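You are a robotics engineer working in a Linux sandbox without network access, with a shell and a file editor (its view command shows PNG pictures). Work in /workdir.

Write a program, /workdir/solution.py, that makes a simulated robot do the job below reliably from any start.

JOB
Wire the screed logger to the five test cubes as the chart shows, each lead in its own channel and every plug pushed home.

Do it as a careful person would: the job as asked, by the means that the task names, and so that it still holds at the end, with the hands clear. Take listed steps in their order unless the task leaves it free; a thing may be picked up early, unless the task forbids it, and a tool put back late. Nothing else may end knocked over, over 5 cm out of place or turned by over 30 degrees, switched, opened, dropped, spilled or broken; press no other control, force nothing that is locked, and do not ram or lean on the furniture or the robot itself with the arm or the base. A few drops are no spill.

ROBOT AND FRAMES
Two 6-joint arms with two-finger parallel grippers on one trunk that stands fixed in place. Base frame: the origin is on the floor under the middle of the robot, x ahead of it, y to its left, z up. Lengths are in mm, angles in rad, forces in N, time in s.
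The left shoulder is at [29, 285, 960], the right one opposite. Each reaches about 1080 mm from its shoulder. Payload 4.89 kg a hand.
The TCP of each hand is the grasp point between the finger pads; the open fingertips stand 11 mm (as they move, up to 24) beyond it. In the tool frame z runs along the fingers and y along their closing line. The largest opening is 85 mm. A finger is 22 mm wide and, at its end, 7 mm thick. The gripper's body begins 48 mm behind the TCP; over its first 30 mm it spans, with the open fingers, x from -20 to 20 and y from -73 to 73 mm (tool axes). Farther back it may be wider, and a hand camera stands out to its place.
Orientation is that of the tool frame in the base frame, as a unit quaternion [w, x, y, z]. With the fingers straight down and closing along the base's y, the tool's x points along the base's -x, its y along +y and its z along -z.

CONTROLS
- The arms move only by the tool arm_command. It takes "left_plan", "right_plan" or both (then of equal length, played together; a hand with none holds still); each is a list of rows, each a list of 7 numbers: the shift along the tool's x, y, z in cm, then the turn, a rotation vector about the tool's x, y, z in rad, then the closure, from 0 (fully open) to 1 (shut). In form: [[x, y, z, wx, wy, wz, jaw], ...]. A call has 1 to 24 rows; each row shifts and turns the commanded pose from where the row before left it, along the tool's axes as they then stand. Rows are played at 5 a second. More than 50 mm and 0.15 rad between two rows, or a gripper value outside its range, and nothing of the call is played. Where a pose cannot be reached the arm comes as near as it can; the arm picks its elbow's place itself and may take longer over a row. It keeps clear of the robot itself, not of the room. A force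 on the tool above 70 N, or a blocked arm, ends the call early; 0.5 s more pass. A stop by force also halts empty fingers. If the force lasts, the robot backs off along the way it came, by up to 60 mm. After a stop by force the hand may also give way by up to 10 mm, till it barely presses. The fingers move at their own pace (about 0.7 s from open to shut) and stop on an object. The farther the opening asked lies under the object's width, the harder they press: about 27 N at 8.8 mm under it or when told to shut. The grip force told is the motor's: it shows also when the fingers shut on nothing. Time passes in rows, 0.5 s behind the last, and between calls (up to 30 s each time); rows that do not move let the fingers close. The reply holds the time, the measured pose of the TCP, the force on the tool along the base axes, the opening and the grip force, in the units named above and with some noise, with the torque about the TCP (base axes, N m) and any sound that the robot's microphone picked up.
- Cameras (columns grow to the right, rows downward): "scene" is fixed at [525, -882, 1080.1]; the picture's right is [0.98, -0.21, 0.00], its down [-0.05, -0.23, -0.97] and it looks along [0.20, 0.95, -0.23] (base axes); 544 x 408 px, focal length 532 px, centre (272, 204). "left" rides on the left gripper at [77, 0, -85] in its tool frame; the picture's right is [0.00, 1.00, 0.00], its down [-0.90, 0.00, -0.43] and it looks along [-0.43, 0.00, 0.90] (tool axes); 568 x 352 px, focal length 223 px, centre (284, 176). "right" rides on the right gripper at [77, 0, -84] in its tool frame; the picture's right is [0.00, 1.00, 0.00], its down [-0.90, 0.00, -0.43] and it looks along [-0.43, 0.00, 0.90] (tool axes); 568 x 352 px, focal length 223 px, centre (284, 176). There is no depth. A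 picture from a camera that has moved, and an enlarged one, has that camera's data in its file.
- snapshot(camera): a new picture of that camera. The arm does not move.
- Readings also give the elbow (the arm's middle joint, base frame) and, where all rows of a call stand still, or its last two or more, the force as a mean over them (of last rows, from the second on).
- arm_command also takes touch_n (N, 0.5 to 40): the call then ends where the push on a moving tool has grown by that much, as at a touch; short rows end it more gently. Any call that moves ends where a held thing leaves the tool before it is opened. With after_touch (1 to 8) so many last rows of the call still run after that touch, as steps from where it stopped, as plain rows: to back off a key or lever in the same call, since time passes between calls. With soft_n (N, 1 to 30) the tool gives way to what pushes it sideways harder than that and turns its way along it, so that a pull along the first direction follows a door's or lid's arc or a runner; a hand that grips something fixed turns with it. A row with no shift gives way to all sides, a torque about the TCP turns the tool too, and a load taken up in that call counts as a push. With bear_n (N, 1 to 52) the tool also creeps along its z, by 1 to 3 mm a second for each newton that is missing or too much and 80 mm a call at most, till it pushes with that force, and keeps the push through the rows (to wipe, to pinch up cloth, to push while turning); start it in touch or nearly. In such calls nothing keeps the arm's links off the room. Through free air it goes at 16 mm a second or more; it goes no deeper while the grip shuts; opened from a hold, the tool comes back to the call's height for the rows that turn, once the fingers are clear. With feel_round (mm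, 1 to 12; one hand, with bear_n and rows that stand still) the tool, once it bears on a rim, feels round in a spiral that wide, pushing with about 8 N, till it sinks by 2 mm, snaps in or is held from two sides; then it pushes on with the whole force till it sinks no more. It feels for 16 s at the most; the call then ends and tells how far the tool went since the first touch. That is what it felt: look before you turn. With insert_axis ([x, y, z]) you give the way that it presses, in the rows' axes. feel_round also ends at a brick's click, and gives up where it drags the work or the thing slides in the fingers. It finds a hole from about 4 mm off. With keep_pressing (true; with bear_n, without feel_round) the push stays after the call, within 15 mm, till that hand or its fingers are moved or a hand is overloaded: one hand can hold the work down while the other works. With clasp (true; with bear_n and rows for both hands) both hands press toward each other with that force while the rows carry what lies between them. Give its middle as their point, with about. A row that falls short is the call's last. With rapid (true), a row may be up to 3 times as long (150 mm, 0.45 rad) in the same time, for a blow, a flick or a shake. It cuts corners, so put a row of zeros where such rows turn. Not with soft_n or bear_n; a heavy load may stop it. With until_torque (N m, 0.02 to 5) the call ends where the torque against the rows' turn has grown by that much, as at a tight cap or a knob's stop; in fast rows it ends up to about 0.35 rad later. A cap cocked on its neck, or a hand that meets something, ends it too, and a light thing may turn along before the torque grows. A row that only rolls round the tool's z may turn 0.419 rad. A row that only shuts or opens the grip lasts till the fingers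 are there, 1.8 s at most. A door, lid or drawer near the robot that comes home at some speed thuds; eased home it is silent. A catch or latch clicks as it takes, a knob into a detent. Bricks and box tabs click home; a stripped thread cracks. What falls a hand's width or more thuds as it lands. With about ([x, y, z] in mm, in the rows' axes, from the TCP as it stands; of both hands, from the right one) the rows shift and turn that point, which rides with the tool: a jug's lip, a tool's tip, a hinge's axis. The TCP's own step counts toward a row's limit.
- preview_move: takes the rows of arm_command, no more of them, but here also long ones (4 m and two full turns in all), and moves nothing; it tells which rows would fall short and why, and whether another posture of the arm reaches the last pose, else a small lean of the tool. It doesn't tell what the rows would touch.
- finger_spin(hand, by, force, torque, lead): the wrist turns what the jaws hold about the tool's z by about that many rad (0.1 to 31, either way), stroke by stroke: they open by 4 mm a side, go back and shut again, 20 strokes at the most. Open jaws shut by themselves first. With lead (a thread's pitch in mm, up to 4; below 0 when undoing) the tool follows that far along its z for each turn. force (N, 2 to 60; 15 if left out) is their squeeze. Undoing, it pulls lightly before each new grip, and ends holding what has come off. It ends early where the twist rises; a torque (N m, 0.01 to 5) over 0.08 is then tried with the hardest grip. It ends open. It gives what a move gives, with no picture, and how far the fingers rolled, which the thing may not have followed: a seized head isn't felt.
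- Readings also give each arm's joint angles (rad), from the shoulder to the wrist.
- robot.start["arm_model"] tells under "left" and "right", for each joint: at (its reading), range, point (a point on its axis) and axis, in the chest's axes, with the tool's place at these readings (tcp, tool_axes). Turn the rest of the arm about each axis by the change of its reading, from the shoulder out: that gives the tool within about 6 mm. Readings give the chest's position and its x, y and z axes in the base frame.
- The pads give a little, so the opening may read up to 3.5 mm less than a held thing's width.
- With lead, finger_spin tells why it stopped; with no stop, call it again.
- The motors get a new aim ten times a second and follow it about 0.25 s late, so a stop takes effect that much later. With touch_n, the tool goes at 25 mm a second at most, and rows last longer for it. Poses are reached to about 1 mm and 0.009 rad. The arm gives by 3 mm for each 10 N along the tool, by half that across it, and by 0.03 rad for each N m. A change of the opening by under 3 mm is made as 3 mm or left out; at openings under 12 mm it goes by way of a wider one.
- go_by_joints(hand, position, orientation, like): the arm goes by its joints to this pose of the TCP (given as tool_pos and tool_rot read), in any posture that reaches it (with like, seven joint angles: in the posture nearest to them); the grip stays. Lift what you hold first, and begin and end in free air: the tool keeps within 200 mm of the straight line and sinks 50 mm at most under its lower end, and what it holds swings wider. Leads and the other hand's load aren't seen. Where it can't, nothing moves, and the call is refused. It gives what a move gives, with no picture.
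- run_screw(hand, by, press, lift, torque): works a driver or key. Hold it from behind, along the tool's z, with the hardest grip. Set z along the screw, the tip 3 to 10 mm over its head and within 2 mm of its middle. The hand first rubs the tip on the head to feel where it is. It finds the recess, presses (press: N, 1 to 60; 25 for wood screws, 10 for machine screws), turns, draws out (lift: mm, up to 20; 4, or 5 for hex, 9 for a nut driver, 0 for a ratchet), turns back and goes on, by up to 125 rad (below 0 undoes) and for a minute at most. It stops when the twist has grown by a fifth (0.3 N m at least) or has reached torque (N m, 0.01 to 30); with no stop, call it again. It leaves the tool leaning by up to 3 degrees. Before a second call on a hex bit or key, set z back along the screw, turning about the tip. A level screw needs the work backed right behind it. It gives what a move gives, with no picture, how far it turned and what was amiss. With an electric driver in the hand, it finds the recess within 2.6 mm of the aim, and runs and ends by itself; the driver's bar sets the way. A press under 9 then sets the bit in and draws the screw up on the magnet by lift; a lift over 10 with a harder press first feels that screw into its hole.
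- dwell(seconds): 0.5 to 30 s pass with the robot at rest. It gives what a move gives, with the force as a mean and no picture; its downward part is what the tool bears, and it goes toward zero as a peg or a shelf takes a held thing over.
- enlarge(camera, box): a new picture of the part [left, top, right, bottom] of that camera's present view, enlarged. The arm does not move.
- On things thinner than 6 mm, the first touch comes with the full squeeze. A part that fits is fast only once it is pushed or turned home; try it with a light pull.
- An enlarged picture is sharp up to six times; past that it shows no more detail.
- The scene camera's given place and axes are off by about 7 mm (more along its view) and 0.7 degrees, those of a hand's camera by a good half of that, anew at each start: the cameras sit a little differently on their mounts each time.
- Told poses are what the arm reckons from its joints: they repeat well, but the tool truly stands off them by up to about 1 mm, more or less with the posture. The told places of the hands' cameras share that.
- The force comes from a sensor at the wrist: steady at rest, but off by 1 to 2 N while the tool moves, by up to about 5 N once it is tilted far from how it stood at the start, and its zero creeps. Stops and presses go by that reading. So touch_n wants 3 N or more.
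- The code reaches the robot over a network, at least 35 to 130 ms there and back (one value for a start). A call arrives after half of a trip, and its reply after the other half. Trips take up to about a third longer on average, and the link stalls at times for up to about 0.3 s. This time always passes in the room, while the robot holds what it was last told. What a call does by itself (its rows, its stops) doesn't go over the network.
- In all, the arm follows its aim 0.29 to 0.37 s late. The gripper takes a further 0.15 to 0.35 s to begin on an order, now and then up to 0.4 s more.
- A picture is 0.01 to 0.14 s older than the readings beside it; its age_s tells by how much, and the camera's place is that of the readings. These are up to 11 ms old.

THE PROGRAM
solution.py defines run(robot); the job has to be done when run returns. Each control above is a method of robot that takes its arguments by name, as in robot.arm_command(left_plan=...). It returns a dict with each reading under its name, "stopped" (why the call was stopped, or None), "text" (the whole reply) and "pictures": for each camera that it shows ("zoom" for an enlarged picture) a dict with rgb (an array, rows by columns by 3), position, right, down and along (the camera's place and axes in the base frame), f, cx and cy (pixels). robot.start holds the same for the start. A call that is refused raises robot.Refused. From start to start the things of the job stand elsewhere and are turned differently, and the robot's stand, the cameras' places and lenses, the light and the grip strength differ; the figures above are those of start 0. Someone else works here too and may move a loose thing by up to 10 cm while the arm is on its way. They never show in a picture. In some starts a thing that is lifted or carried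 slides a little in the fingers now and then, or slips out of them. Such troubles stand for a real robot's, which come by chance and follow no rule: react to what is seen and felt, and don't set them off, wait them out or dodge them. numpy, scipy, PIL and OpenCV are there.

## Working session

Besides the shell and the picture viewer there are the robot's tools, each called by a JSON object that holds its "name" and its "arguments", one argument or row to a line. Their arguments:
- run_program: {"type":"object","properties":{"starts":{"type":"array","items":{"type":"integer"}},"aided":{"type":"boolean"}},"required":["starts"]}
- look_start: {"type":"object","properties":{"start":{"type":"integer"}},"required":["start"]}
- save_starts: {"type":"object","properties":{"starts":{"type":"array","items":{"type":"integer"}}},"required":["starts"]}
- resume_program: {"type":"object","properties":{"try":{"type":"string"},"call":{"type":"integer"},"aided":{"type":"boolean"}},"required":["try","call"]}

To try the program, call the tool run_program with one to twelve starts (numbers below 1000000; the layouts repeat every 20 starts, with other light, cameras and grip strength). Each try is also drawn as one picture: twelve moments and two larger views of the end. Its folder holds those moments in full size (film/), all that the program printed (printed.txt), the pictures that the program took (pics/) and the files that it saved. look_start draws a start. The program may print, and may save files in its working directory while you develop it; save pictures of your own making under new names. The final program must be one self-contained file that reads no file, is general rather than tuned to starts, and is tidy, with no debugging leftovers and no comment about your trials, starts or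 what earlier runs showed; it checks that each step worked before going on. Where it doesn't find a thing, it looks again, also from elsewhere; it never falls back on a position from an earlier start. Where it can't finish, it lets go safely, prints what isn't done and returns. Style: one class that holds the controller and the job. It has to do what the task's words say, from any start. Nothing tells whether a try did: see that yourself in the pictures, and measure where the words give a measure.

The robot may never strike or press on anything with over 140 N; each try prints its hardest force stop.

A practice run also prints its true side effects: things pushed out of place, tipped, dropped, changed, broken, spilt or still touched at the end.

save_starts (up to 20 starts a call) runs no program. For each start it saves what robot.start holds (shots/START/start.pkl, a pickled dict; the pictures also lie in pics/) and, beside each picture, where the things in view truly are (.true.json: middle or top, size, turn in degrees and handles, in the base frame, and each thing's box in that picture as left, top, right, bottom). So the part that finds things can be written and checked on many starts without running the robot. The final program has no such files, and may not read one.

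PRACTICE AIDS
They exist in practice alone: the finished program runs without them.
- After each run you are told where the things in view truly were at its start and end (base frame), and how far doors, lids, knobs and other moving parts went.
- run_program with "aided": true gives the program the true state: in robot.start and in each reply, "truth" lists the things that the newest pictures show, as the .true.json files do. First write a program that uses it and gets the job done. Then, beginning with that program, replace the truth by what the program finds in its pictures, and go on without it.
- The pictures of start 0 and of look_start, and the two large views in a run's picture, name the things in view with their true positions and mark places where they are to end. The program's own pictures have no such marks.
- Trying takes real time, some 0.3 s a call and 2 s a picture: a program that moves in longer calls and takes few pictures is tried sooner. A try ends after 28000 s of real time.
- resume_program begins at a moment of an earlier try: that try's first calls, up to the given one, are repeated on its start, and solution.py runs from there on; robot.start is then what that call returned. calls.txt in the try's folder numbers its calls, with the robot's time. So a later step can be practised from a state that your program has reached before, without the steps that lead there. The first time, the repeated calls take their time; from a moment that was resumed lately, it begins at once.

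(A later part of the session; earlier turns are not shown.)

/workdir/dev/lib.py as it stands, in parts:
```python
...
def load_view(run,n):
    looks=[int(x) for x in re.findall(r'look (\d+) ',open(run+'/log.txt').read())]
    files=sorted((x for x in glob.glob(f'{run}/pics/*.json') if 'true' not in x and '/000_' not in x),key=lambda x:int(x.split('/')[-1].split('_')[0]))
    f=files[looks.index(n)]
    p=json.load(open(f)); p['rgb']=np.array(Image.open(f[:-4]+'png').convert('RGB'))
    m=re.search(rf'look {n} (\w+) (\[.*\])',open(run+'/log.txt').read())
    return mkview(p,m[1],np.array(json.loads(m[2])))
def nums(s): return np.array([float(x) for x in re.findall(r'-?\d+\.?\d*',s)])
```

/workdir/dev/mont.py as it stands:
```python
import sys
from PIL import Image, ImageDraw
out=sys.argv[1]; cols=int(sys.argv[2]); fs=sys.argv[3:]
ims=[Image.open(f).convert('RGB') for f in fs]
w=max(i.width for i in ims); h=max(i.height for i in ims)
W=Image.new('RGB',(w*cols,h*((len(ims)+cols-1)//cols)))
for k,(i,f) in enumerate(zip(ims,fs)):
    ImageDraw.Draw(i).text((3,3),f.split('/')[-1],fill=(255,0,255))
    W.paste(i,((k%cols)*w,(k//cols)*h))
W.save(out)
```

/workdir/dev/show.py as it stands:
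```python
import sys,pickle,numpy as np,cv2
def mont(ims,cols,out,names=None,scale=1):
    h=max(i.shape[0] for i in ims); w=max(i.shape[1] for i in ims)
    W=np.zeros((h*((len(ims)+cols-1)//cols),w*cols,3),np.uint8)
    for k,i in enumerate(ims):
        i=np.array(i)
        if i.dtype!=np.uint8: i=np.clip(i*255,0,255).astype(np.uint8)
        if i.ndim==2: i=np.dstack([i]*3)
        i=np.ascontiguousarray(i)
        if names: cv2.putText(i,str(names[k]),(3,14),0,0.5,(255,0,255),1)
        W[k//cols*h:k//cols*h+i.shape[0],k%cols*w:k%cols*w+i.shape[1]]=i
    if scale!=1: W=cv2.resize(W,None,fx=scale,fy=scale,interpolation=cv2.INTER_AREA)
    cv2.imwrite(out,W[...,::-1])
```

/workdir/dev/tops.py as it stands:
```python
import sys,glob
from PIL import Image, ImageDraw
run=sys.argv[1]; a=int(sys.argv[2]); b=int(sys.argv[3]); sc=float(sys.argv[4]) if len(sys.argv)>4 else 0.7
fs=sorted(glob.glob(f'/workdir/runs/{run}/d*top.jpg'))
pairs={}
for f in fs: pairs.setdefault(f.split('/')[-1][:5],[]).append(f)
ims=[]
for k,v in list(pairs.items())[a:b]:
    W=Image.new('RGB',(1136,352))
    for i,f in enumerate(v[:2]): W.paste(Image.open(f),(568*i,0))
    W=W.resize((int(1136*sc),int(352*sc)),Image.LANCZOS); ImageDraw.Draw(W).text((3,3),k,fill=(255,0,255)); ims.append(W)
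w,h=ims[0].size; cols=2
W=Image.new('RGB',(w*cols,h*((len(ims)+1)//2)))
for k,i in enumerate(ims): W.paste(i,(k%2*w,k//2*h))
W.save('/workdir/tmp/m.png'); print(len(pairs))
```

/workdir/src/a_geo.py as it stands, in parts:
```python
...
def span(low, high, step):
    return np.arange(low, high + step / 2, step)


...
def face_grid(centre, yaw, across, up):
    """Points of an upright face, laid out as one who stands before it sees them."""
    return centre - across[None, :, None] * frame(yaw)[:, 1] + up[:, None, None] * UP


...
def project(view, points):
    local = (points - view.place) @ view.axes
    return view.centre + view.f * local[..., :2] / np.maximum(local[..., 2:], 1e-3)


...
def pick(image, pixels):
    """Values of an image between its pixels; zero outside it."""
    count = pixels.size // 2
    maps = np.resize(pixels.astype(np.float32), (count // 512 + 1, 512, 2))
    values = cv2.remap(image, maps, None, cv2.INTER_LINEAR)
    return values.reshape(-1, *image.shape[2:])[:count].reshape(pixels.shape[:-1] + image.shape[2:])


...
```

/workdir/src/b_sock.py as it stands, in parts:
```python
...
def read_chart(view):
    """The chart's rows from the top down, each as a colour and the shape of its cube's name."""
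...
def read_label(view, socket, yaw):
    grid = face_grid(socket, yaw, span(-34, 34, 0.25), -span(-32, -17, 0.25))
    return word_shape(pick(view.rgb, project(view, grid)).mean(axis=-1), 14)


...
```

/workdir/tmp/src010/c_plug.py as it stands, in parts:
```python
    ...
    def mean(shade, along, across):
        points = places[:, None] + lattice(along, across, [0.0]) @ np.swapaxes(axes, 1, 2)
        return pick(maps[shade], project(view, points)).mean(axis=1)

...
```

View /workdir/tmp/m.png

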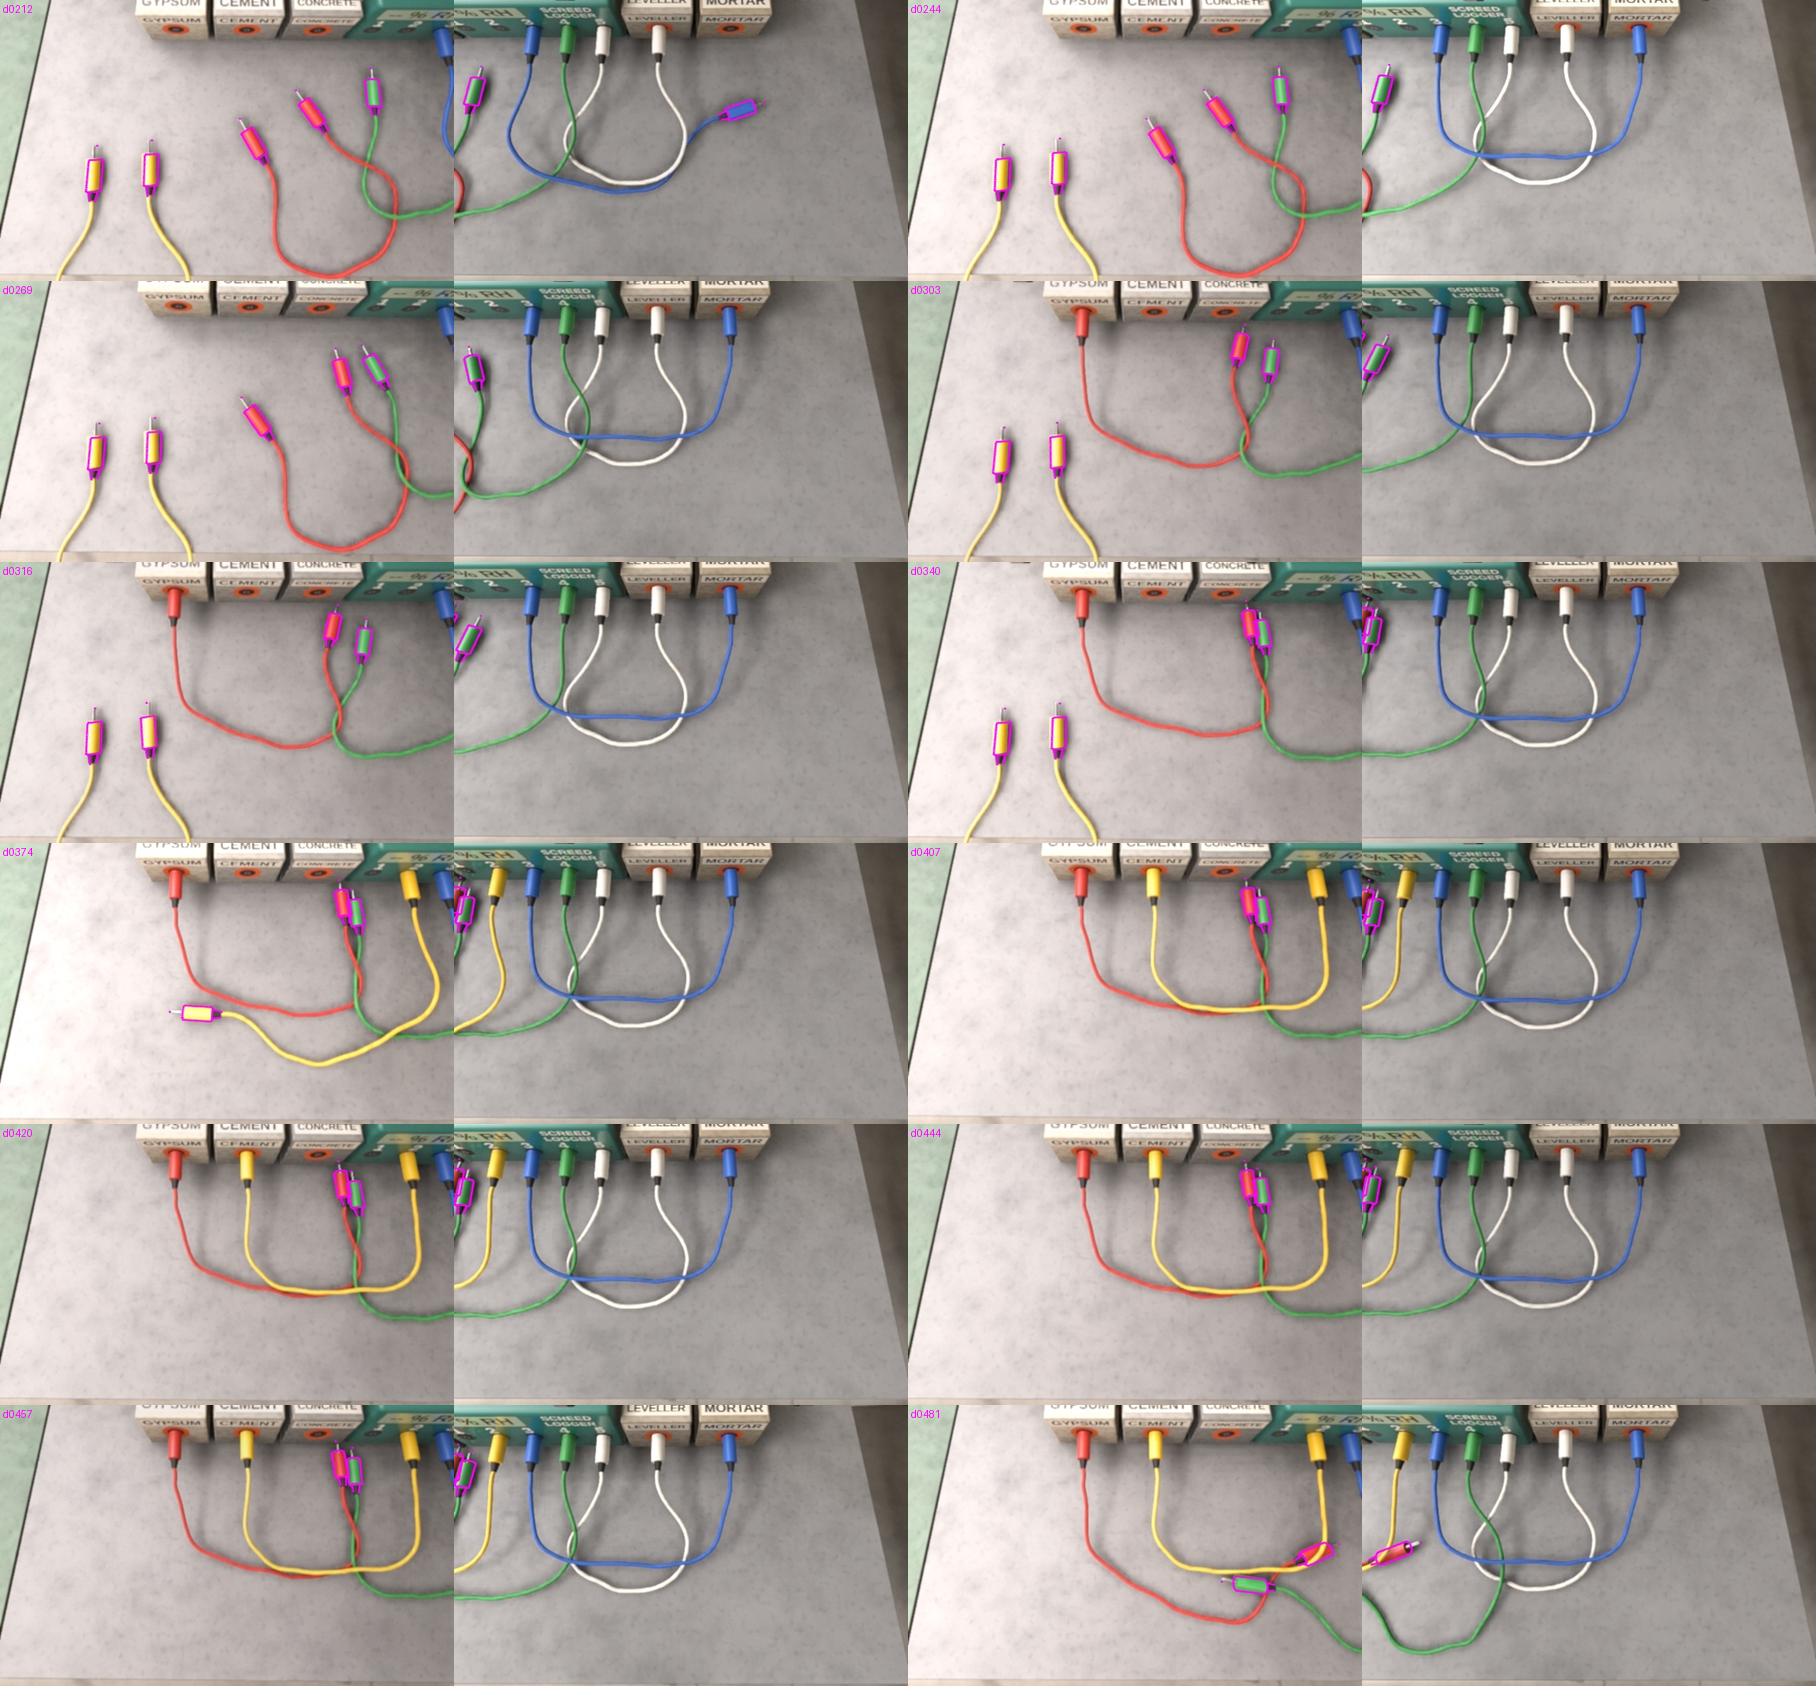

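```bash
cd /workdir && python dev/tops.py 015_start1 0 16 0.7; grep '^\[' runs/015_start1/log.txt | grep -v "held\|hole by\|cube\|grip miss" | cut -c1-170 | head -75
```

```text
44
[48 t63] cal face 836.94 bench 739.67 y0 -39.53
[81 t101] SETBACK Setback: the chart could not be read.
[130 t168] cal face 837.09 bench 739.13 y0 -39.68
[151 t196] chart rygwbrybgw
[160 t212] state eeeeeeeeee r0.99/0.00/6 y0.98/0.00/-9 g0.98/0.00/-6 w1.00/0.00/-6 b0.98/0.00/3 r0.99/0.00/3 y0.99/0.00/-9 b0.98/0.08/6 g0.99/0.00/-6 w1.00/0.01/-3
[160 t212] ACT >wL
[161 t212] hand right 0.24 [ 744.3 -140.4  746.1] -3.00 -> [ 767.1 -145.4  746.1]
[166 t222] plug white [ 746.4 -142.4  745.7] [-4.9  1. ] 1.02 met 0.95 clutter 0.00 true [ 746.  -142.8  747.    -5.    90. ]
[185 t264] state eeeeeeeeee r0.98/0.00/6 y0.98/0.00/-9 g0.98/0.00/-6 w1.00/0.01/-6 b0.98/0.00/3 r0.98/0.00/3 y0.99/0.00/-9 b0.98/0.10/6 g0.99/0.00/-6 w1.00/0.01/3
[185 t264] ACT gR
[186 t264] hand right 0.24 [716.9 -62.7 746.1] -6.00 -> [830.2 -77.5 774. ]
[191 t272] plug green [718.8 -62.6 745.8] [-6.6  0.9] 1.01 met 0.97 clutter 0.00 true [718.  -62.8 747.   -7.   90. ]
[210 t312] inserted green heard: snap
[219 t329] state eeeeeeeehe r0.99/0.00/6 y0.98/0.00/-12 g0.99/0.00/24 w1.00/0.01/-3 b0.99/0.00/3 r0.99/0.00/3 y0.99/0.00/-9 b0.98/0.09/6 w1.00/0.01/3
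[219 t329] ACT gL
[220 t329] hand left 0.24 [737.2  -2.2 746.1] 24.00 -> [829.9  96.  774.2]
[225 t337] plug green [735.6  -2.8 746.5] [21.9  1.1] 1.01 met 0.93 clutter 0.00 true [736.1  -2.7 747.   22.   90. ]
[244 t380] inserted green heard: snap
[253 t397] state eeheeeeehe r0.99/0.00/6 y0.97/0.01/-12 w1.00/0.02/-6 b0.98/0.00/3 r0.98/0.03/3 y0.99/0.00/-9 b0.97/0.11/6 w1.00/0.01/3
[253 t397] ACT rR
[254 t397] hand left 0.24 [686.1 103.  746.1] 3.00 -> [830.1  36.2 774.2]
[259 t404] plug red [687.2 103.  746.2] [4.4 1.3] 1.01 met 0.69 clutter 0.02 true [687.  102.9 747.    4.   90. ]
[278 t446] inserted red heard: snap
[287 t464] state eeheeheehe r1.00/0.00/57 y0.97/0.01/-12 w1.00/0.02/-6 b0.98/0.00/3 y0.99/0.00/-9 b0.96/0.09/6 w1.00/0.01/3
[287 t464] ACT wL
[288 t464] hand right 0.24 [ 766.  -143.   746.1] 3.00 -> [ 830.1 -115.4  774.1]
[293 t472] plug white [ 766.8 -145.2  745.1] [-0.4  1.4] 1.03 met 0.79 clutter 0.00 true [ 766. -146.  747.   -1.   90.]
[311 t509] inserted white heard: snap
[320 t526] state eeheeheehh r1.00/0.00/57 y0.98/0.00/-9 w1.00/0.01/-18 b0.98/0.00/-9 y0.99/0.00/-9 b0.97/0.08/-9
[320 t526] ACT >bL
[321 t526] hand right 0.24 [ 719.3 -235.8  746.1] -9.00 -> [ 737.1 -169.4  746.1]
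[324 t531] plug blue [ 719.4 -236.8  747.7] [-8.7 -0.5] 1.00 met 1.00 clutter 0.18 true [ 720.  -236.7  747.    -9.    90. ]
[324 t531] SETBACK Setback: a cord lies at the blue plug.
[333 t547] state eeheeheehh r1.00/0.00/57 y0.98/0.00/-9 w1.00/0.01/-18 b0.98/0.00/-9 y0.99/0.00/-9 b0.93/0.08/-9
[333 t547] ACT dragbL
[338 t555] hand right 0.08 [ 667.6 -220.3  746.1] -42.23 -> [ 628.6 -265.9  746.1]
[357 t592] state eeheeheehh r1.00/0.00/57 y0.98/0.00/-9 w0.98/0.38/-57 b0.86/0.62/135 y0.99/0.00/-9
[357 t592] MISSING plugs 5
[357 t592] ACT >yR
[358 t592] hand left 0.24 [732.1 256.5 746.1] -9.00 -> [767.1 190.6 746.1]
[363 t599] plug yellow [733.3 256.6 745.8] [-10.6   1.5] 1.02 met 0.95 clutter 0.00 true [733.  256.4 747.  -11.   90. ]
[382 t643] state eeheeheehh r0.99/0.18/57 y1.00/0.00/24 w0.97/0.37/-57 b0.85/0.02/-9 y0.98/0.00/0
[382 t643] MISSING plugs 5
[382 t643] ACT bR
[383 t643] hand right 0.24 [ 725.3 -299.1  746.1] -9.00 -> [ 830.4 -253.4  774.1]
[388 t652] plug blue [ 726.9 -300.3  745.7] [-5.1  1. ] 1.01 met 0.76 clutter 0.03 true [ 727.  -300.8  747.    -5.    90. ]
[392 t660] SETBACK Setback: the fingers did not get down.
[401 t677] state eeheeheehh r0.99/0.18/57 y0.99/0.00/24 w0.99/0.34/-57 b0.80/0.06/-12 y0.96/0.00/0 b0.90/0.38/-39
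[401 t677] ACT wR
[402 t677] hand right 0.24 [ 706.2 -266.1  746.1] -57.00 -> [ 830.2 -175.3  774.2]
[405 t682] plug white [ 704.9 -266.1  748.1] [-55.4  -3. ] 1.01 met 1.00 clutter 0.32 true [ 705.9 -266.4  748.   -55.    87. ]
[405 t682] SETBACK Setback: a cord lies at the white plug.
[414 t698] state eeheeheehh r0.98/0.17/60 y1.00/0.00/24 w0.94/0.29/-54 b0.79/0.03/-12 y0.97/0.00/0 b0.90/0.34/-39
[414 t698] ACT rL
[415 t698] hand left 0.24 [693.3 155.8 746.1] 60.00 -> [830.  251.8 774.1]
[418 t703] plug red [693.5 156.2 748.3] [56.9 -0.2] 0.99 met 0.98 clutter 0.24 true [694.9 156.3 747.   57.   90. ]
[418 t703] SETBACK Setback: a cord lies at the red plug.
[427 t719] state eeheeheehh r0.94/0.16/57 y1.00/0.00/24 w0.94/0.30/-54 b0.82/0.04/-6 y0.97/0.00/0 b0.89/0.38/-39
[427 t719] ACT dragrL
[432 t728] hand left 0.08 [673.8 124.7 746.1] 50.12 -> [614.  120.3 746.1]
[451 t766] state eeheeheehh r0.97/0.00/81 y1.00/0.00/24 w0.95/0.28/-54 b0.82/0.04/-6 y0.97/0.00/0 b0.90/0.38/-39
[451 t766] ACT yR
[452 t766] hand left 0.24 [766.9 190.5 746.1] 0.00 -> [830.1  -1.8 774.1]
[457 t774] plug yellow [766.5 190.4 746.8] [0.1 0.9] 1.01 met 0.98 clutter 0.00 true [767. 190. 747.   0.  90.]
[476 t820] inserted yellow heard: snap
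[485 t837] state eeheehhehh r0.98/0.11/99 y1.00/0.00/75 w0.93/0.33/-57 b0.85/0.59/138
[485 t837] MISSING plugs 4
[485 t837] ACT yL
[486 t837] hand left 0.24 [734.8 226.1 746.1] 75.00 -> [830.  174.  774.3]
[491 t845] plug yellow [734.6 226.2 746.6] [75.4  1.3] 1.00 met 0.98 clutter 0.00 true [735.5 226.1 747.   75.   90. ]
[509 t882] inserted yellow heard: snap
[518 t899] state ehheehhehh r0.97/0.16/99 w0.94/0.29/-54 b0.85/0.60/135
[518 t899] MISSING plugs 3
[518 t899] ACT rL
[519 t899] hand left 0.24 [624.5 147.4 746.1] 99.00 -> [830.  251.8 774.1]
```

View /workdir/tmp/m.png

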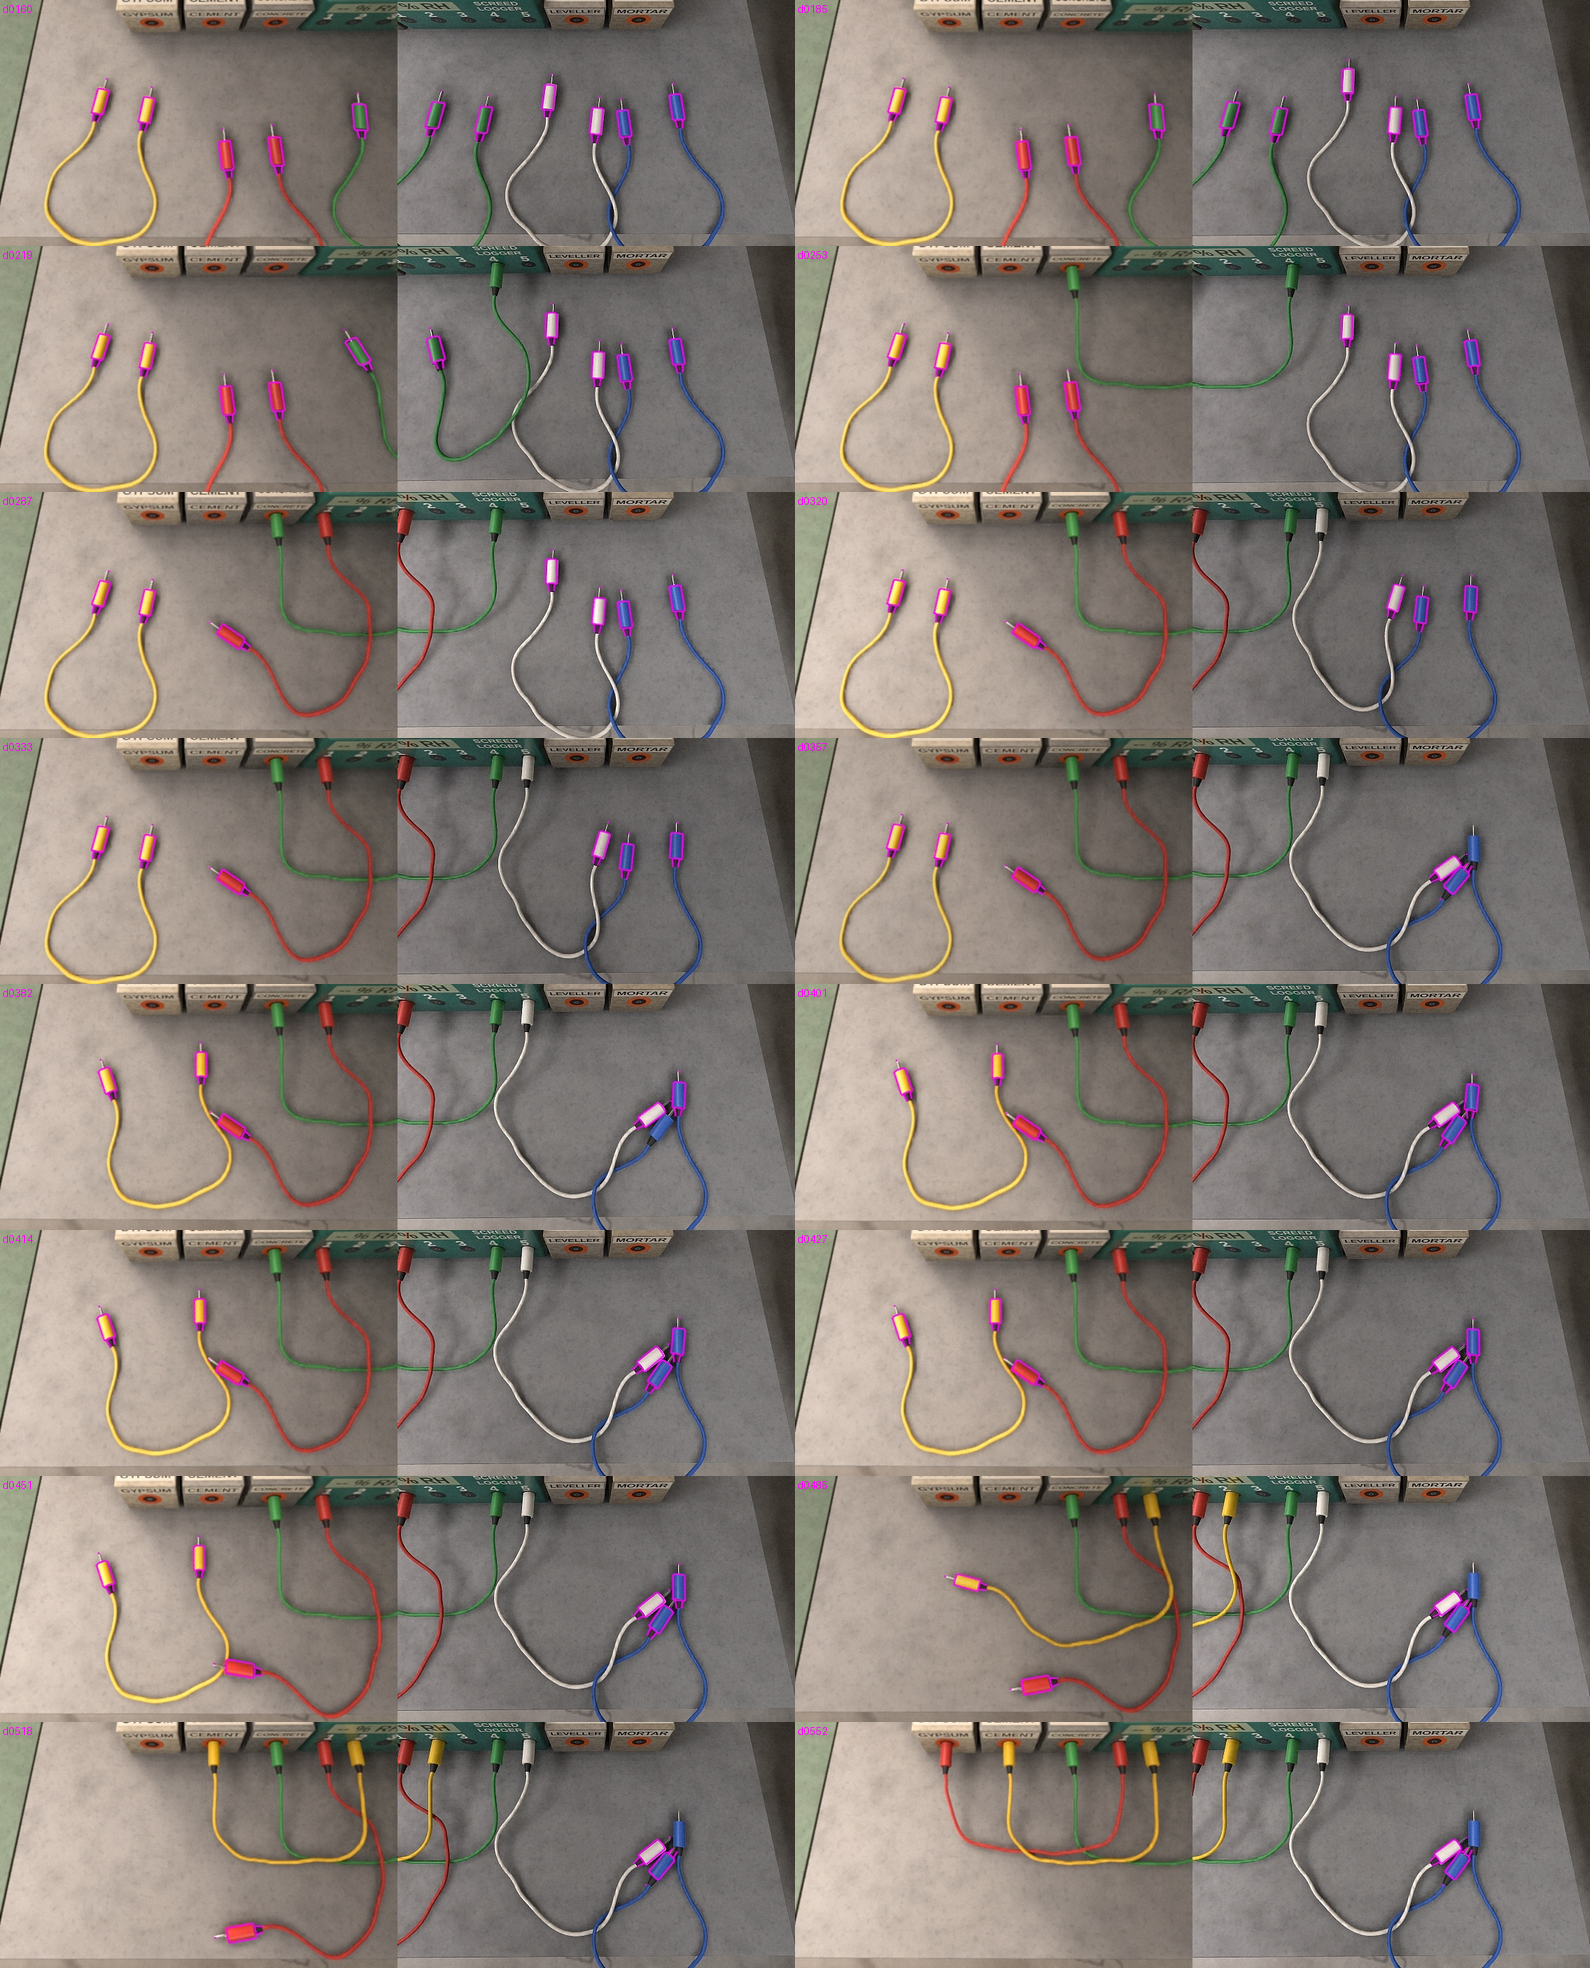

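```bash
cd /workdir && cat src/b_sock.py; ls runs/015_start1/*chart* runs/015_start3/*sock* | head -20; python - <<'P'
import json,glob
f=sorted(glob.glob('/workdir/shots/0/**/*scene*.true.json',recursive=True))
print(f)
for t in json.load(open(f[0])) if isinstance(json.load(open(f[0])),list) else json.load(open(f[0]))['things']:
    if 'plug' not in t['name']: print({k:v for k,v in t.items() if k!='box'})
P
```

```text
# ---------------------------------------------------------------- sockets

def match_socket(view, guess, yaw, kind, search, step=0.5):
    """Find a socket's "collar", "disc" or "rim", or all five "channels", on the face through
    guess. Gives the point and the score of the match."""
    if not in_picture(view, project(view, guess), 6):
        return guess, 0.0
    half = {"collar": 19.0, "disc": 13.0, "rim": 5.0, "channels": 13.0}[kind]
    offsets = np.arange(-2, 3) * CHANNEL_PITCH if kind == "channels" else np.zeros(1)
    wide, high = np.broadcast_to(search, 2)
    half_wide = half + offsets[-1]
    grid = face_grid(guess, yaw, span(-half_wide - wide, half_wide + wide, step),
                     -span(-half - high, half + high, step))
    red, green, blue = np.moveaxis(pick(view.rgb, project(view, grid)), -1, 0)
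    across, up = np.meshgrid(span(-half_wide, half_wide, step), span(-half, half, step))
    radius = np.min([np.hypot(across - offset, up) for offset in offsets], axis=0)
    soft = max(step, pixel_size(view, guess))

    def disc(size):
        return 0.5 - 0.5 * np.tanh((radius - size) / soft)

    if kind == "collar":
        image, template = red - (green + blue) / 2, disc(COLLAR_RADIUS) - disc(DISC_RADIUS)
    elif kind == "rim":
        grey = np.minimum(np.minimum(red, green), blue)
        image = cv2.morphologyEx(grey, cv2.MORPH_TOPHAT, np.ones((round(1.6 / step),) * 2))
        template = disc(RIM_RADIUS + 0.35) - disc(RIM_RADIUS - 0.35)
    else:
        image, template = green - 0.6 * red, -disc(DISC_RADIUS)
    scores = cv2.matchTemplate(image, template.astype(np.float32), cv2.TM_CCOEFF_NORMED)
    row, column = np.unravel_index(scores.argmax(), scores.shape)
    if not (0 < row < scores.shape[0] - 1 and 0 < column < scores.shape[1] - 1):
        return guess, 0.0
    across, up = peak(scores[row], column) * step - wide, high - peak(scores[:, column], row) * step
    return guess - across * frame(yaw)[:, 1] + up * UP, float(scores[row, column])


def find_collars(view):
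    """Rough places of the cubes' orange collars in a view; their size gives the distance."""
    red, green, blue = np.moveaxis(view.rgb, -1, 0)
    orange = blur((red - green - 2 * np.maximum(0, blue - green)) / (red + 30), 3)
    found = []
    for pixel in local_maxima(orange, 13, 0.08)[:40]:
        direction = ray(view, pixel)
        if direction[0] < 0.2 or any(np.linalg.norm(project(view, p) - pixel) < 12 for p in found):
            continue
        point, score = max((match_socket(view, view.place + direction * distance, 0.0, "collar", 12, 1.0)
                            for distance in np.geomspace(180, 800, 30)), key=lambda match: match[1])
        if score > 0.85 and all(np.linalg.norm(project(view, p) - project(view, point)) > 6 for p in found):
            found.append(point)
    return found


def pair_collars(first, second):
    """Places of the collars that two views show, from left to right."""
    ones, others = find_collars(first), find_collars(second)
    if not ones or not others:
        return []
    gaps = np.linalg.norm((np.array(ones)[:, None] - np.array(others)) * [0.5, 1, 0.5], axis=-1)
    pairs = [(i, j) for i, j in zip(*linear_sum_assignment(np.minimum(gaps, 50))) if gaps[i, j] < 50]
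    if not pairs:
        return []
    places = [cross_rays([(first, ones[i]), (second, others[j])]) for i, j in pairs]
    height = np.median(places, axis=0)[2]
    for view, points, paired in zip((first, second), (ones, others), zip(*pairs)):
        places += [at_height(view, project(view, point), height) for i, point in enumerate(points)
                   if i not in paired and abs(point[2] - height) < 45]
    return sorted((p for p in places if abs(p[2] - height) < 15), key=lambda p: -p[1])


def face_yaw(view, socket):
    """The turn of a cube's face: that at which its edges and its label lie level."""
    yaws = np.radians(span(-40, 40, 0.5))
    sharpness = []
    for yaw in yaws:
        grid = face_grid(socket, yaw, span(-31, 31, 0.5), span(-40, 40, 0.25))
        profile = pick(view.rgb, project(view, grid)).mean(axis=(1, 2))
        sharpness.append(np.sum(np.diff(profile) ** 2))
    return yaws[0] + peak(sharpness, int(np.argmax(sharpness))) * (yaws[1] - yaws[0])


def adjust_cameras(sights, points):
    """Fit both cameras' mounting errors and the points to sights (view, point's index, pixel)."""
    hands = np.array([list(SIDE).index(view.hand) for view, _, _ in sights])
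    indices = np.array([index for _, index, _ in sights])
    places = np.array([view.told_place for view, _, _ in sights])
    axes = np.array([view.told_axes for view, _, _ in sights])
    bearings = np.array([(pixel - view.centre) / view.f for view, _, pixel in sights])
    spread = np.r_[np.tile([3.5, 3.5, 3.5, 0.006, 0.006, 0.006], 2), np.full(points.size, 30.0)]
    start = np.r_[np.zeros(12), points.ravel()]

    def residuals(x):
        errors, fitted = x[:12].reshape(2, 6), x[12:].reshape(-1, 3)
        local = np.einsum("nij,ni->nj", axes, fitted[indices] - places) - errors[hands, :3]
        local = Rotation.from_rotvec(-errors[hands, 3:]).apply(local)
        return np.r_[(local[:, :2] / local[:, 2:] - bearings).ravel() / 0.001, (x - start) / spread]

    fit = least_squares(residuals, start, loss="soft_l1", x_scale=spread)
    return dict(zip(SIDE, fit.x[:12].reshape(2, 6))), fit.x[12:].reshape(-1, 3), np.median(np.abs(fit.fun))


# ---------------------------------------------------------------- chart and labels

def tint(rgb, colour):
    """How strongly the pixels have one of the four hues, from 0 to 1."""
    red, green, blue = np.moveaxis(rgb, -1, 0)
    excess = {"red": (red - np.maximum(green, blue) - np.abs(green - blue)) / 0.4,
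              "yellow": (np.minimum(red, green) - blue - np.abs(red - np.clip(red, green, 1.2 * green))) / 0.35,
              "blue": (blue - np.maximum(red, green)) / 0.32,
              "green": (green - np.maximum(red, blue)) / 0.3}[colour]
    return np.clip(excess / (rgb.max(axis=-1) + 15), 0, 1)


def balanced(view):
    """The picture without its colour cast, taking the most common colour for grey."""
    pixels = view.rgb[::3, ::3].reshape(-1, 3)
    top, bottom = pixels.max(axis=1), pixels.min(axis=1)
    greys = pixels[(top > 60) & (top < 250) & (top - bottom < 0.25 * top)]
    if len(greys) < 200:
        return view.rgb
    cast = np.median(greys / greys.mean(axis=1, keepdims=True), axis=0)
    return (view.rgb / cast).astype(np.float32)


def chart_bars(view):
    """The two ends of each coloured bar of the chart, as pixels: the reader's left one first."""
    rgb, choices = balanced(view), []
    for colour in COLOURS[:4]:
        count, labels, stats, _ = cv2.connectedComponentsWithStats((tint(rgb, colour) > 0.5).astype(np.uint8))
        bars = []
        for label in np.argsort(-stats[1:, cv2.CC_STAT_AREA])[:6] + 1:
            pixels = np.argwhere(labels == label)[:, ::-1].astype(float)
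            if len(pixels) < 30:
                continue
            spreads, directions = np.linalg.eigh(np.cov(pixels.T))
            if spreads[1] > 25 * spreads[0]:
                half = directions[:, 1] * np.sqrt(3 * spreads[1])
                ends = [pixels.mean(axis=0) - half, pixels.mean(axis=0) + half]
                bars.append(sorted(ends, key=lambda end: -ray(view, end)[1]))
        choices.append(bars)

    def disorder(bars):
        bars = np.array(bars)
        along = bars[:, 1] - bars[:, 0]
        length = np.linalg.norm(along, axis=1).mean()
        return (along.std(axis=0).sum() + (bars.mean(axis=1) @ unit(along[0])).std()) / length

    best = min(itertools.product(*choices), key=disorder, default=None)
    return dict(zip(COLOURS, np.array(best))) if best and disorder(best) < 0.3 else None


def word_shape(grey, least):
    """The dark lettering in a crop, scaled to a fixed box, and its width over its height."""
    paper = cv2.morphologyEx(grey, cv2.MORPH_CLOSE, np.ones((len(grey) // 2,) * 2))
    ink = 1 - grey / np.maximum(paper, 1)
    _, labels, stats, _ = cv2.connectedComponentsWithStats((ink > 0.5 * np.percentile(ink, 98)).astype(np.uint8))
    left, top, width, height = stats[1:, :4].T
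    letters = (height > least) & (top > 0) & (top + height < len(grey))
    letters &= (left > 0) & (left + width < grey.shape[1])
    if not letters.any():
        return None
    box = ink[top[letters].min():(top + height)[letters].max(), left[letters].min():(left + width)[letters].max()]
    shape = blur(cv2.resize(box, (120, 20), interpolation=cv2.INTER_AREA), 1.0)
    return unit((shape - shape.mean()).ravel()), box.shape[1] / box.shape[0]


def read_chart(view):
    """The chart's rows from the top down, each as a colour and the shape of its cube's name."""
    bars = chart_bars(view)
    if bars is None:
        return None
    order = sorted(bars, key=lambda colour: -ray(view, bars[colour].mean(axis=0))[2])
    ends = np.array([bars[colour] for colour in order]).reshape(-1, 2)
    length, pitch, best = 240, 64, None
    for gap in range(5):
        flat = np.array([(x, (row + 1) * pitch) for row in range(5) if row != gap for x in (0, length)], float)
        warp = cv2.findHomography(flat, ends)[0]
        misfit = np.abs(cv2.perspectiveTransform(flat[None], warp)[0] - ends).max()
        if misfit > 0.03 * np.linalg.norm(ends[1] - ends[0]):
            continue
        sheet = cv2.warpPerspective(view.rgb.mean(axis=-1), warp, (int(2.15 * length), 6 * pitch),
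                                    flags=cv2.INTER_LINEAR | cv2.WARP_INVERSE_MAP)
        middle = (gap + 1) * pitch
        profile = np.percentile(sheet[middle - 16:middle + 17, 10:length - 10], 75, axis=1)
        outline = profile[13:20].min() - max(profile[:13].min(), profile[20:].min())
        if best is None or outline > best[0]:
            best = outline, gap, sheet
    if best is None:
        return None
    _, gap, sheet = best
    order.insert(gap, "white")
    words = [word_shape(sheet[row * pitch + 24:row * pitch + 94, length + 6:], 12) for row in range(5)]
    return list(zip(order, words)) if all(words) else None


def read_label(view, socket, yaw):
    grid = face_grid(socket, yaw, span(-34, 34, 0.25), -span(-32, -17, 0.25))
    return word_shape(pick(view.rgb, project(view, grid)).mean(axis=-1), 14)


def match_words(names, labels):
    """Which label goes with each name, or None where that is in doubt."""
    scores = np.array([[name[0] @ label[0] for label in labels] for name in names])
    totals = sorted((scores[range(5), order].sum(), order) for order in itertools.permutations(range(5)))
    order = totals[-1][1]
    return order if totals[-1][0] - totals[-2][0] > 0.2 and scores[range(5), order].min() > 0.4 else None


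runs/015_start1/d0081_1chart.jpg
runs/015_start1/d0151_2chart.jpg
runs/015_start3/d0481_0sock.jpg
runs/015_start3/d0484_1sock.jpg
runs/015_start3/d0510_4sock.jpg
runs/015_start3/d0513_5sock.jpg
runs/015_start3/d0513_6sock.jpg
runs/015_start3/d0516_7sock.jpg
runs/015_start3/d0516_8sock.jpg
runs/015_start3/d0519_0sock.jpg
runs/015_start3/d0519_9sock.jpg
runs/015_start3/d0522_1sock.jpg
runs/015_start3/d0546_4sock.jpg
runs/015_start3/d0549_5sock.jpg
runs/015_start3/d0549_6sock.jpg
runs/015_start3/d0552_7sock.jpg
runs/015_start3/d0552_8sock.jpg
runs/015_start3/d0555_0sock.jpg
runs/015_start3/d0555_9sock.jpg
runs/015_start3/d0558_1sock.jpg
['/workdir/shots/0/pics/000_scene.true.json']
{'name': 'red lead', 'centre': [640.0, 94.0, 744.0], 'corners': [[639.0, 35.0, 742.0], [717.0, 113.0, 747.0], [634.0, 154.0, 746.0], [585.0, 78.0, 741.0]], 'top_z': 747.0}
{'name': 'yellow lead', 'centre': [682.0, 192.0, 743.0], 'corners': [[675.0, 130.0, 742.0], [761.0, 195.0, 747.0], [737.0, 249.0, 747.0], [630.0, 226.0, 742.0]], 'top_z': 747.0}
{'name': 'blue lead', 'centre': [626.0, -318.0, 744.0], 'corners': [[597.0, -373.0, 742.0], [700.0, -345.0, 747.0], [699.0, -287.0, 747.0], [593.0, -269.0, 744.0]], 'top_z': 747.0}
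{'name': 'green lead', 'centre': [679.0, -63.0, 743.0], 'corners': [[746.0, -105.0, 747.0], [756.0, -46.0, 747.0], [657.0, -5.0, 742.0], [635.0, -105.0, 742.0]], 'top_z': 747.0}
{'name': 'white lead', 'centre': [660.0, -231.0, 743.0], 'corners': [[684.0, -284.0, 742.0], [724.0, -184.0, 747.0], [627.0, -174.0, 742.0], [622.0, -272.0, 742.0]], 'top_z': 747.0}
```

```bash
cd /workdir && ls shots/0/pics; python - <<'P'
import json,glob
for f in sorted(glob.glob('/workdir/shots/0/pics/*.true.json')):
  for t in json.load(open(f)):
    if 'plug' not in t['name'] and 'lead' not in t['name']: print(f[-20:],{k:v for k,v in t.items() if k!='box'})
P
python dev/mont.py tmp/m.png 2 runs/015_start1/d0081_1chart.jpg runs/015_start1/d0151_2chart.jpg runs/015_start3/d0484_1sock.jpg runs/015_start3/d0516_7sock.jpg; awk '/^\[48 /,/^\[81 /' runs/015_start1/log.txt | tail -22 | cut -c1-150; ls runs/015_start1/pics | head -70 | grep png | tr '\n' ' '
```

```text
000_left.json
000_left.png
000_left.true.json
000_right.json
000_right.png
000_right.true.json
000_scene.json
000_scene.png
000_scene.true.json
[62 t83] cube [ 837.4 -175.6  774.7] yaw 0.04 dx 0.41
   63 t85.2 right n=3 {} pos [771.2, -253.4, 894.2] F [0.4, 0.0, 0.5] op 85.1  
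   64 t86.3 right n=2 {} pos [771.2, -253.1, 894.2] F [0.1, 0.2, 0.2] op 85.1  
   look 65 right [1.638, -3.0667, -2.4673, 0.0035, 0.0002, 0.0032]
[65 t86] cube [ 837.5 -253.4  774.7] yaw -0.06 dx 0.54
   66 t89.6 right n=11 {} pos [822.4, -38.6, 1189.9] F [-0.5, -0.6, 0.7] op 85.1  
   67 t90.8 right n=2 {} pos [822.4, -38.6, 1190.0] F [-1.0, -0.6, 0.7] op 85.1  
   look 68 right [1.638, -3.0667, -2.4673, 0.0035, 0.0002, 0.0032]
   look 69 right [1.638, -3.0667, -2.4673, 0.0035, 0.0002, 0.0032]
   70 t92.9 right n=4 {} pos [782.7, 51.2, 1130.4] F [-0.2, -1.0, 1.0] op 85.1  
   71 t94.0 right n=2 {} pos [782.7, 51.1, 1130.3] F [-0.1, -0.7, 0.9] op 85.1  
   look 72 right [1.638, -3.0667, -2.4673, 0.0035, 0.0002, 0.0032]
   look 73 right [1.638, -3.0667, -2.4673, 0.0035, 0.0002, 0.0032]
   74 t96.4 right n=6 {} pos [782.9, -129.6, 1130.4] F [-0.4, 0.1, 0.4] op 85.1  
   75 t97.5 right n=2 {} pos [782.8, -129.5, 1130.6] F [-0.6, -0.1, 0.4] op 85.1  
   look 76 right [1.638, -3.0667, -2.4673, 0.0035, 0.0002, 0.0032]
   look 77 right [1.638, -3.0667, -2.4673, 0.0035, 0.0002, 0.0032]
   78 t99.8 right n=6 {} pos [692.6, -39.5, 1250.9] F [-0.8, -0.3, 0.5] op 85.1  
   79 t101.0 right n=2 {} pos [692.5, -39.4, 1251.0] F [-0.8, -0.2, 0.8] op 85.1  
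   look 80 right [1.638, -3.0667, -2.4673, 0.0035, 0.0002, 0.0032]
   look 81 right [1.638, -3.0667, -2.4673, 0.0035, 0.0002, 0.0032]
[81 t101] SETBACK Setback: the chart could not be read.
000_left.png 000_right.png 000_scene.png 002_left.png 004_right.png 009_left.png 013_left.png 017_left.png 020_left.png 024_left.png 028_left.png 031_left.png 036_right.png 040_right.png 044_right.png 047_right.png 051_right.png 055_right.png 058_right.png 063_zoom.png 067_zoom.png 070_zoom.png 075_zoom.png 079_zoom.png 083_right.png 084_zoom.png 087_right.png 088_zoom.png 092_right.png 093_zoom.png 096_right.png 097_zoom.png 1004_zoom.png 1008_zoom.png 1013_zoom.png Traceback (most recent call last):
  File "<stdin>", line 4, in <module>
TypeError: string indices must be integers, not 'str'
```

View /workdir/tmp/m.png

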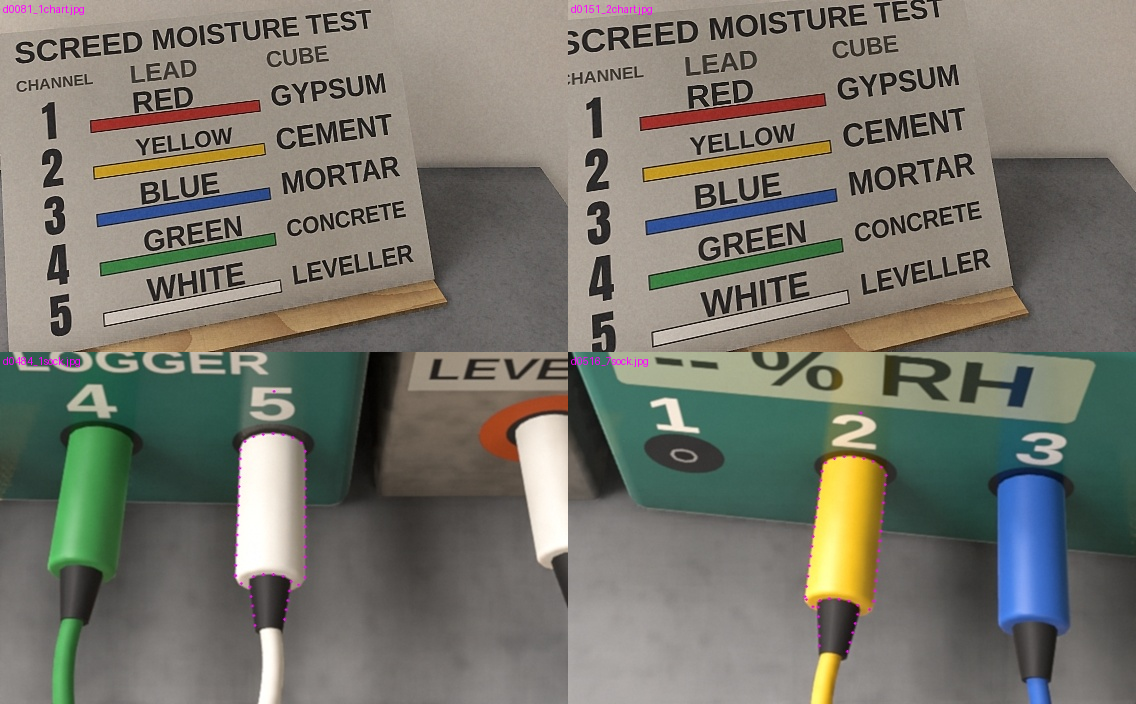

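```bash
cd /workdir && cat > dev/t12.py <<'P'
exec(open('/workdir/dev/lib.py').read())
run='/workdir/runs/015_start1'
log=open(run+'/log.txt').read()
cubes=re.findall(r'\[(\d+) t\d+\] cube (\[.*?\]) yaw (\S+)',log)
ims=[]
for part,charts in ((cubes[:5],(69,73,77,81)),(cubes[5:10],(151,))):
    labels=[]
    for n,p,yaw in part:
        v=load_view(run,int(n)); l=read_label(v,nums(p),np.radians(float(yaw))); labels.append(l)
        grid = face_grid(nums(p), 0, span(-34, 34, 0.25), -span(-32, -17, 0.25))
        ims.append(np.vstack([np.clip(pick(v.rgb,project(v,grid)).mean(-1),0,255),cv2.resize(np.clip(l[0].reshape(20,120)*4000+128,0,255),(273,46))]))
    for c in charts:
        ch=read_chart(load_view(run,c))
        if ch is None: print(c,None); continue
        print(c,[k for k,_ in ch]); print(np.array([[n[0]@l[0] for l in labels] for _,n in ch]))
cv2.imwrite('/workdir/tmp/m.png',np.vstack([np.hstack(ims[:5]),np.hstack(ims[5:])]).astype(np.uint8))
P
python dev/t12.py; python - <<'P'
import json,glob
f='/workdir/shots/0/pics/000_scene.true.json'
for t in json.load(open(f)): print(t['name'], {k:v for k,v in t.items() if k in('centre','size','yaw')} if 'plug' not in t['name'] and 'lead' not in t['name'] else '')
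P
```

```text
69 ['red', 'yellow', 'blue', 'green', 'white']
[[ 0.98 -0.   -0.02 -0.02 -0.05]
 [-0.01  0.97  0.15 -0.11  0.02]
 [-0.05 -0.    0.05  0.1   0.96]
 [ 0.18  0.19  0.03 -0.02 -0.17]
 [-0.01 -0.07 -0.1   0.98  0.09]]
73 ['red', 'yellow', 'blue', 'green', 'white']
[[ 0.97 -0.01 -0.03 -0.03 -0.05]
 [-0.02  0.96  0.14 -0.09  0.01]
 [-0.05 -0.01  0.05  0.1   0.96]
 [ 0.17  0.19  0.02 -0.03 -0.18]
 [-0.01 -0.07 -0.09  0.98  0.09]]
77 ['red', 'yellow', 'blue', 'green', 'white']
[[ 0.97 -0.01 -0.01 -0.01 -0.05]
 [-0.01  0.97  0.14 -0.1   0.02]
 [-0.05 -0.03  0.03  0.12  0.91]
 [ 0.18  0.19  0.02 -0.01 -0.17]
 [-0.02 -0.08 -0.1   0.98  0.11]]
81 ['red', 'yellow', 'blue', 'green', 'white']
[[ 0.97 -0.02 -0.04 -0.03 -0.05]
 [-0.02  0.97  0.14 -0.11  0.02]
 [-0.05 -0.02  0.01  0.13  0.94]
 [ 0.17  0.18  0.03 -0.06 -0.18]
 [-0.03 -0.06 -0.11  0.98  0.13]]
151 ['red', 'yellow', 'blue', 'green', 'white']
[[ 0.97 -0.01  0.18  0.   -0.07]
 [-0.    0.96  0.19 -0.07  0.01]
 [-0.04 -0.04 -0.14  0.11  0.96]
 [ 0.18  0.19  0.96  0.   -0.16]
 [-0.01 -0.07 -0.01  0.96  0.12]]Traceback (most recent call last):
  File "<stdin>", line 3, in <module>
TypeError: string indices must be integers, not 'str'
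```

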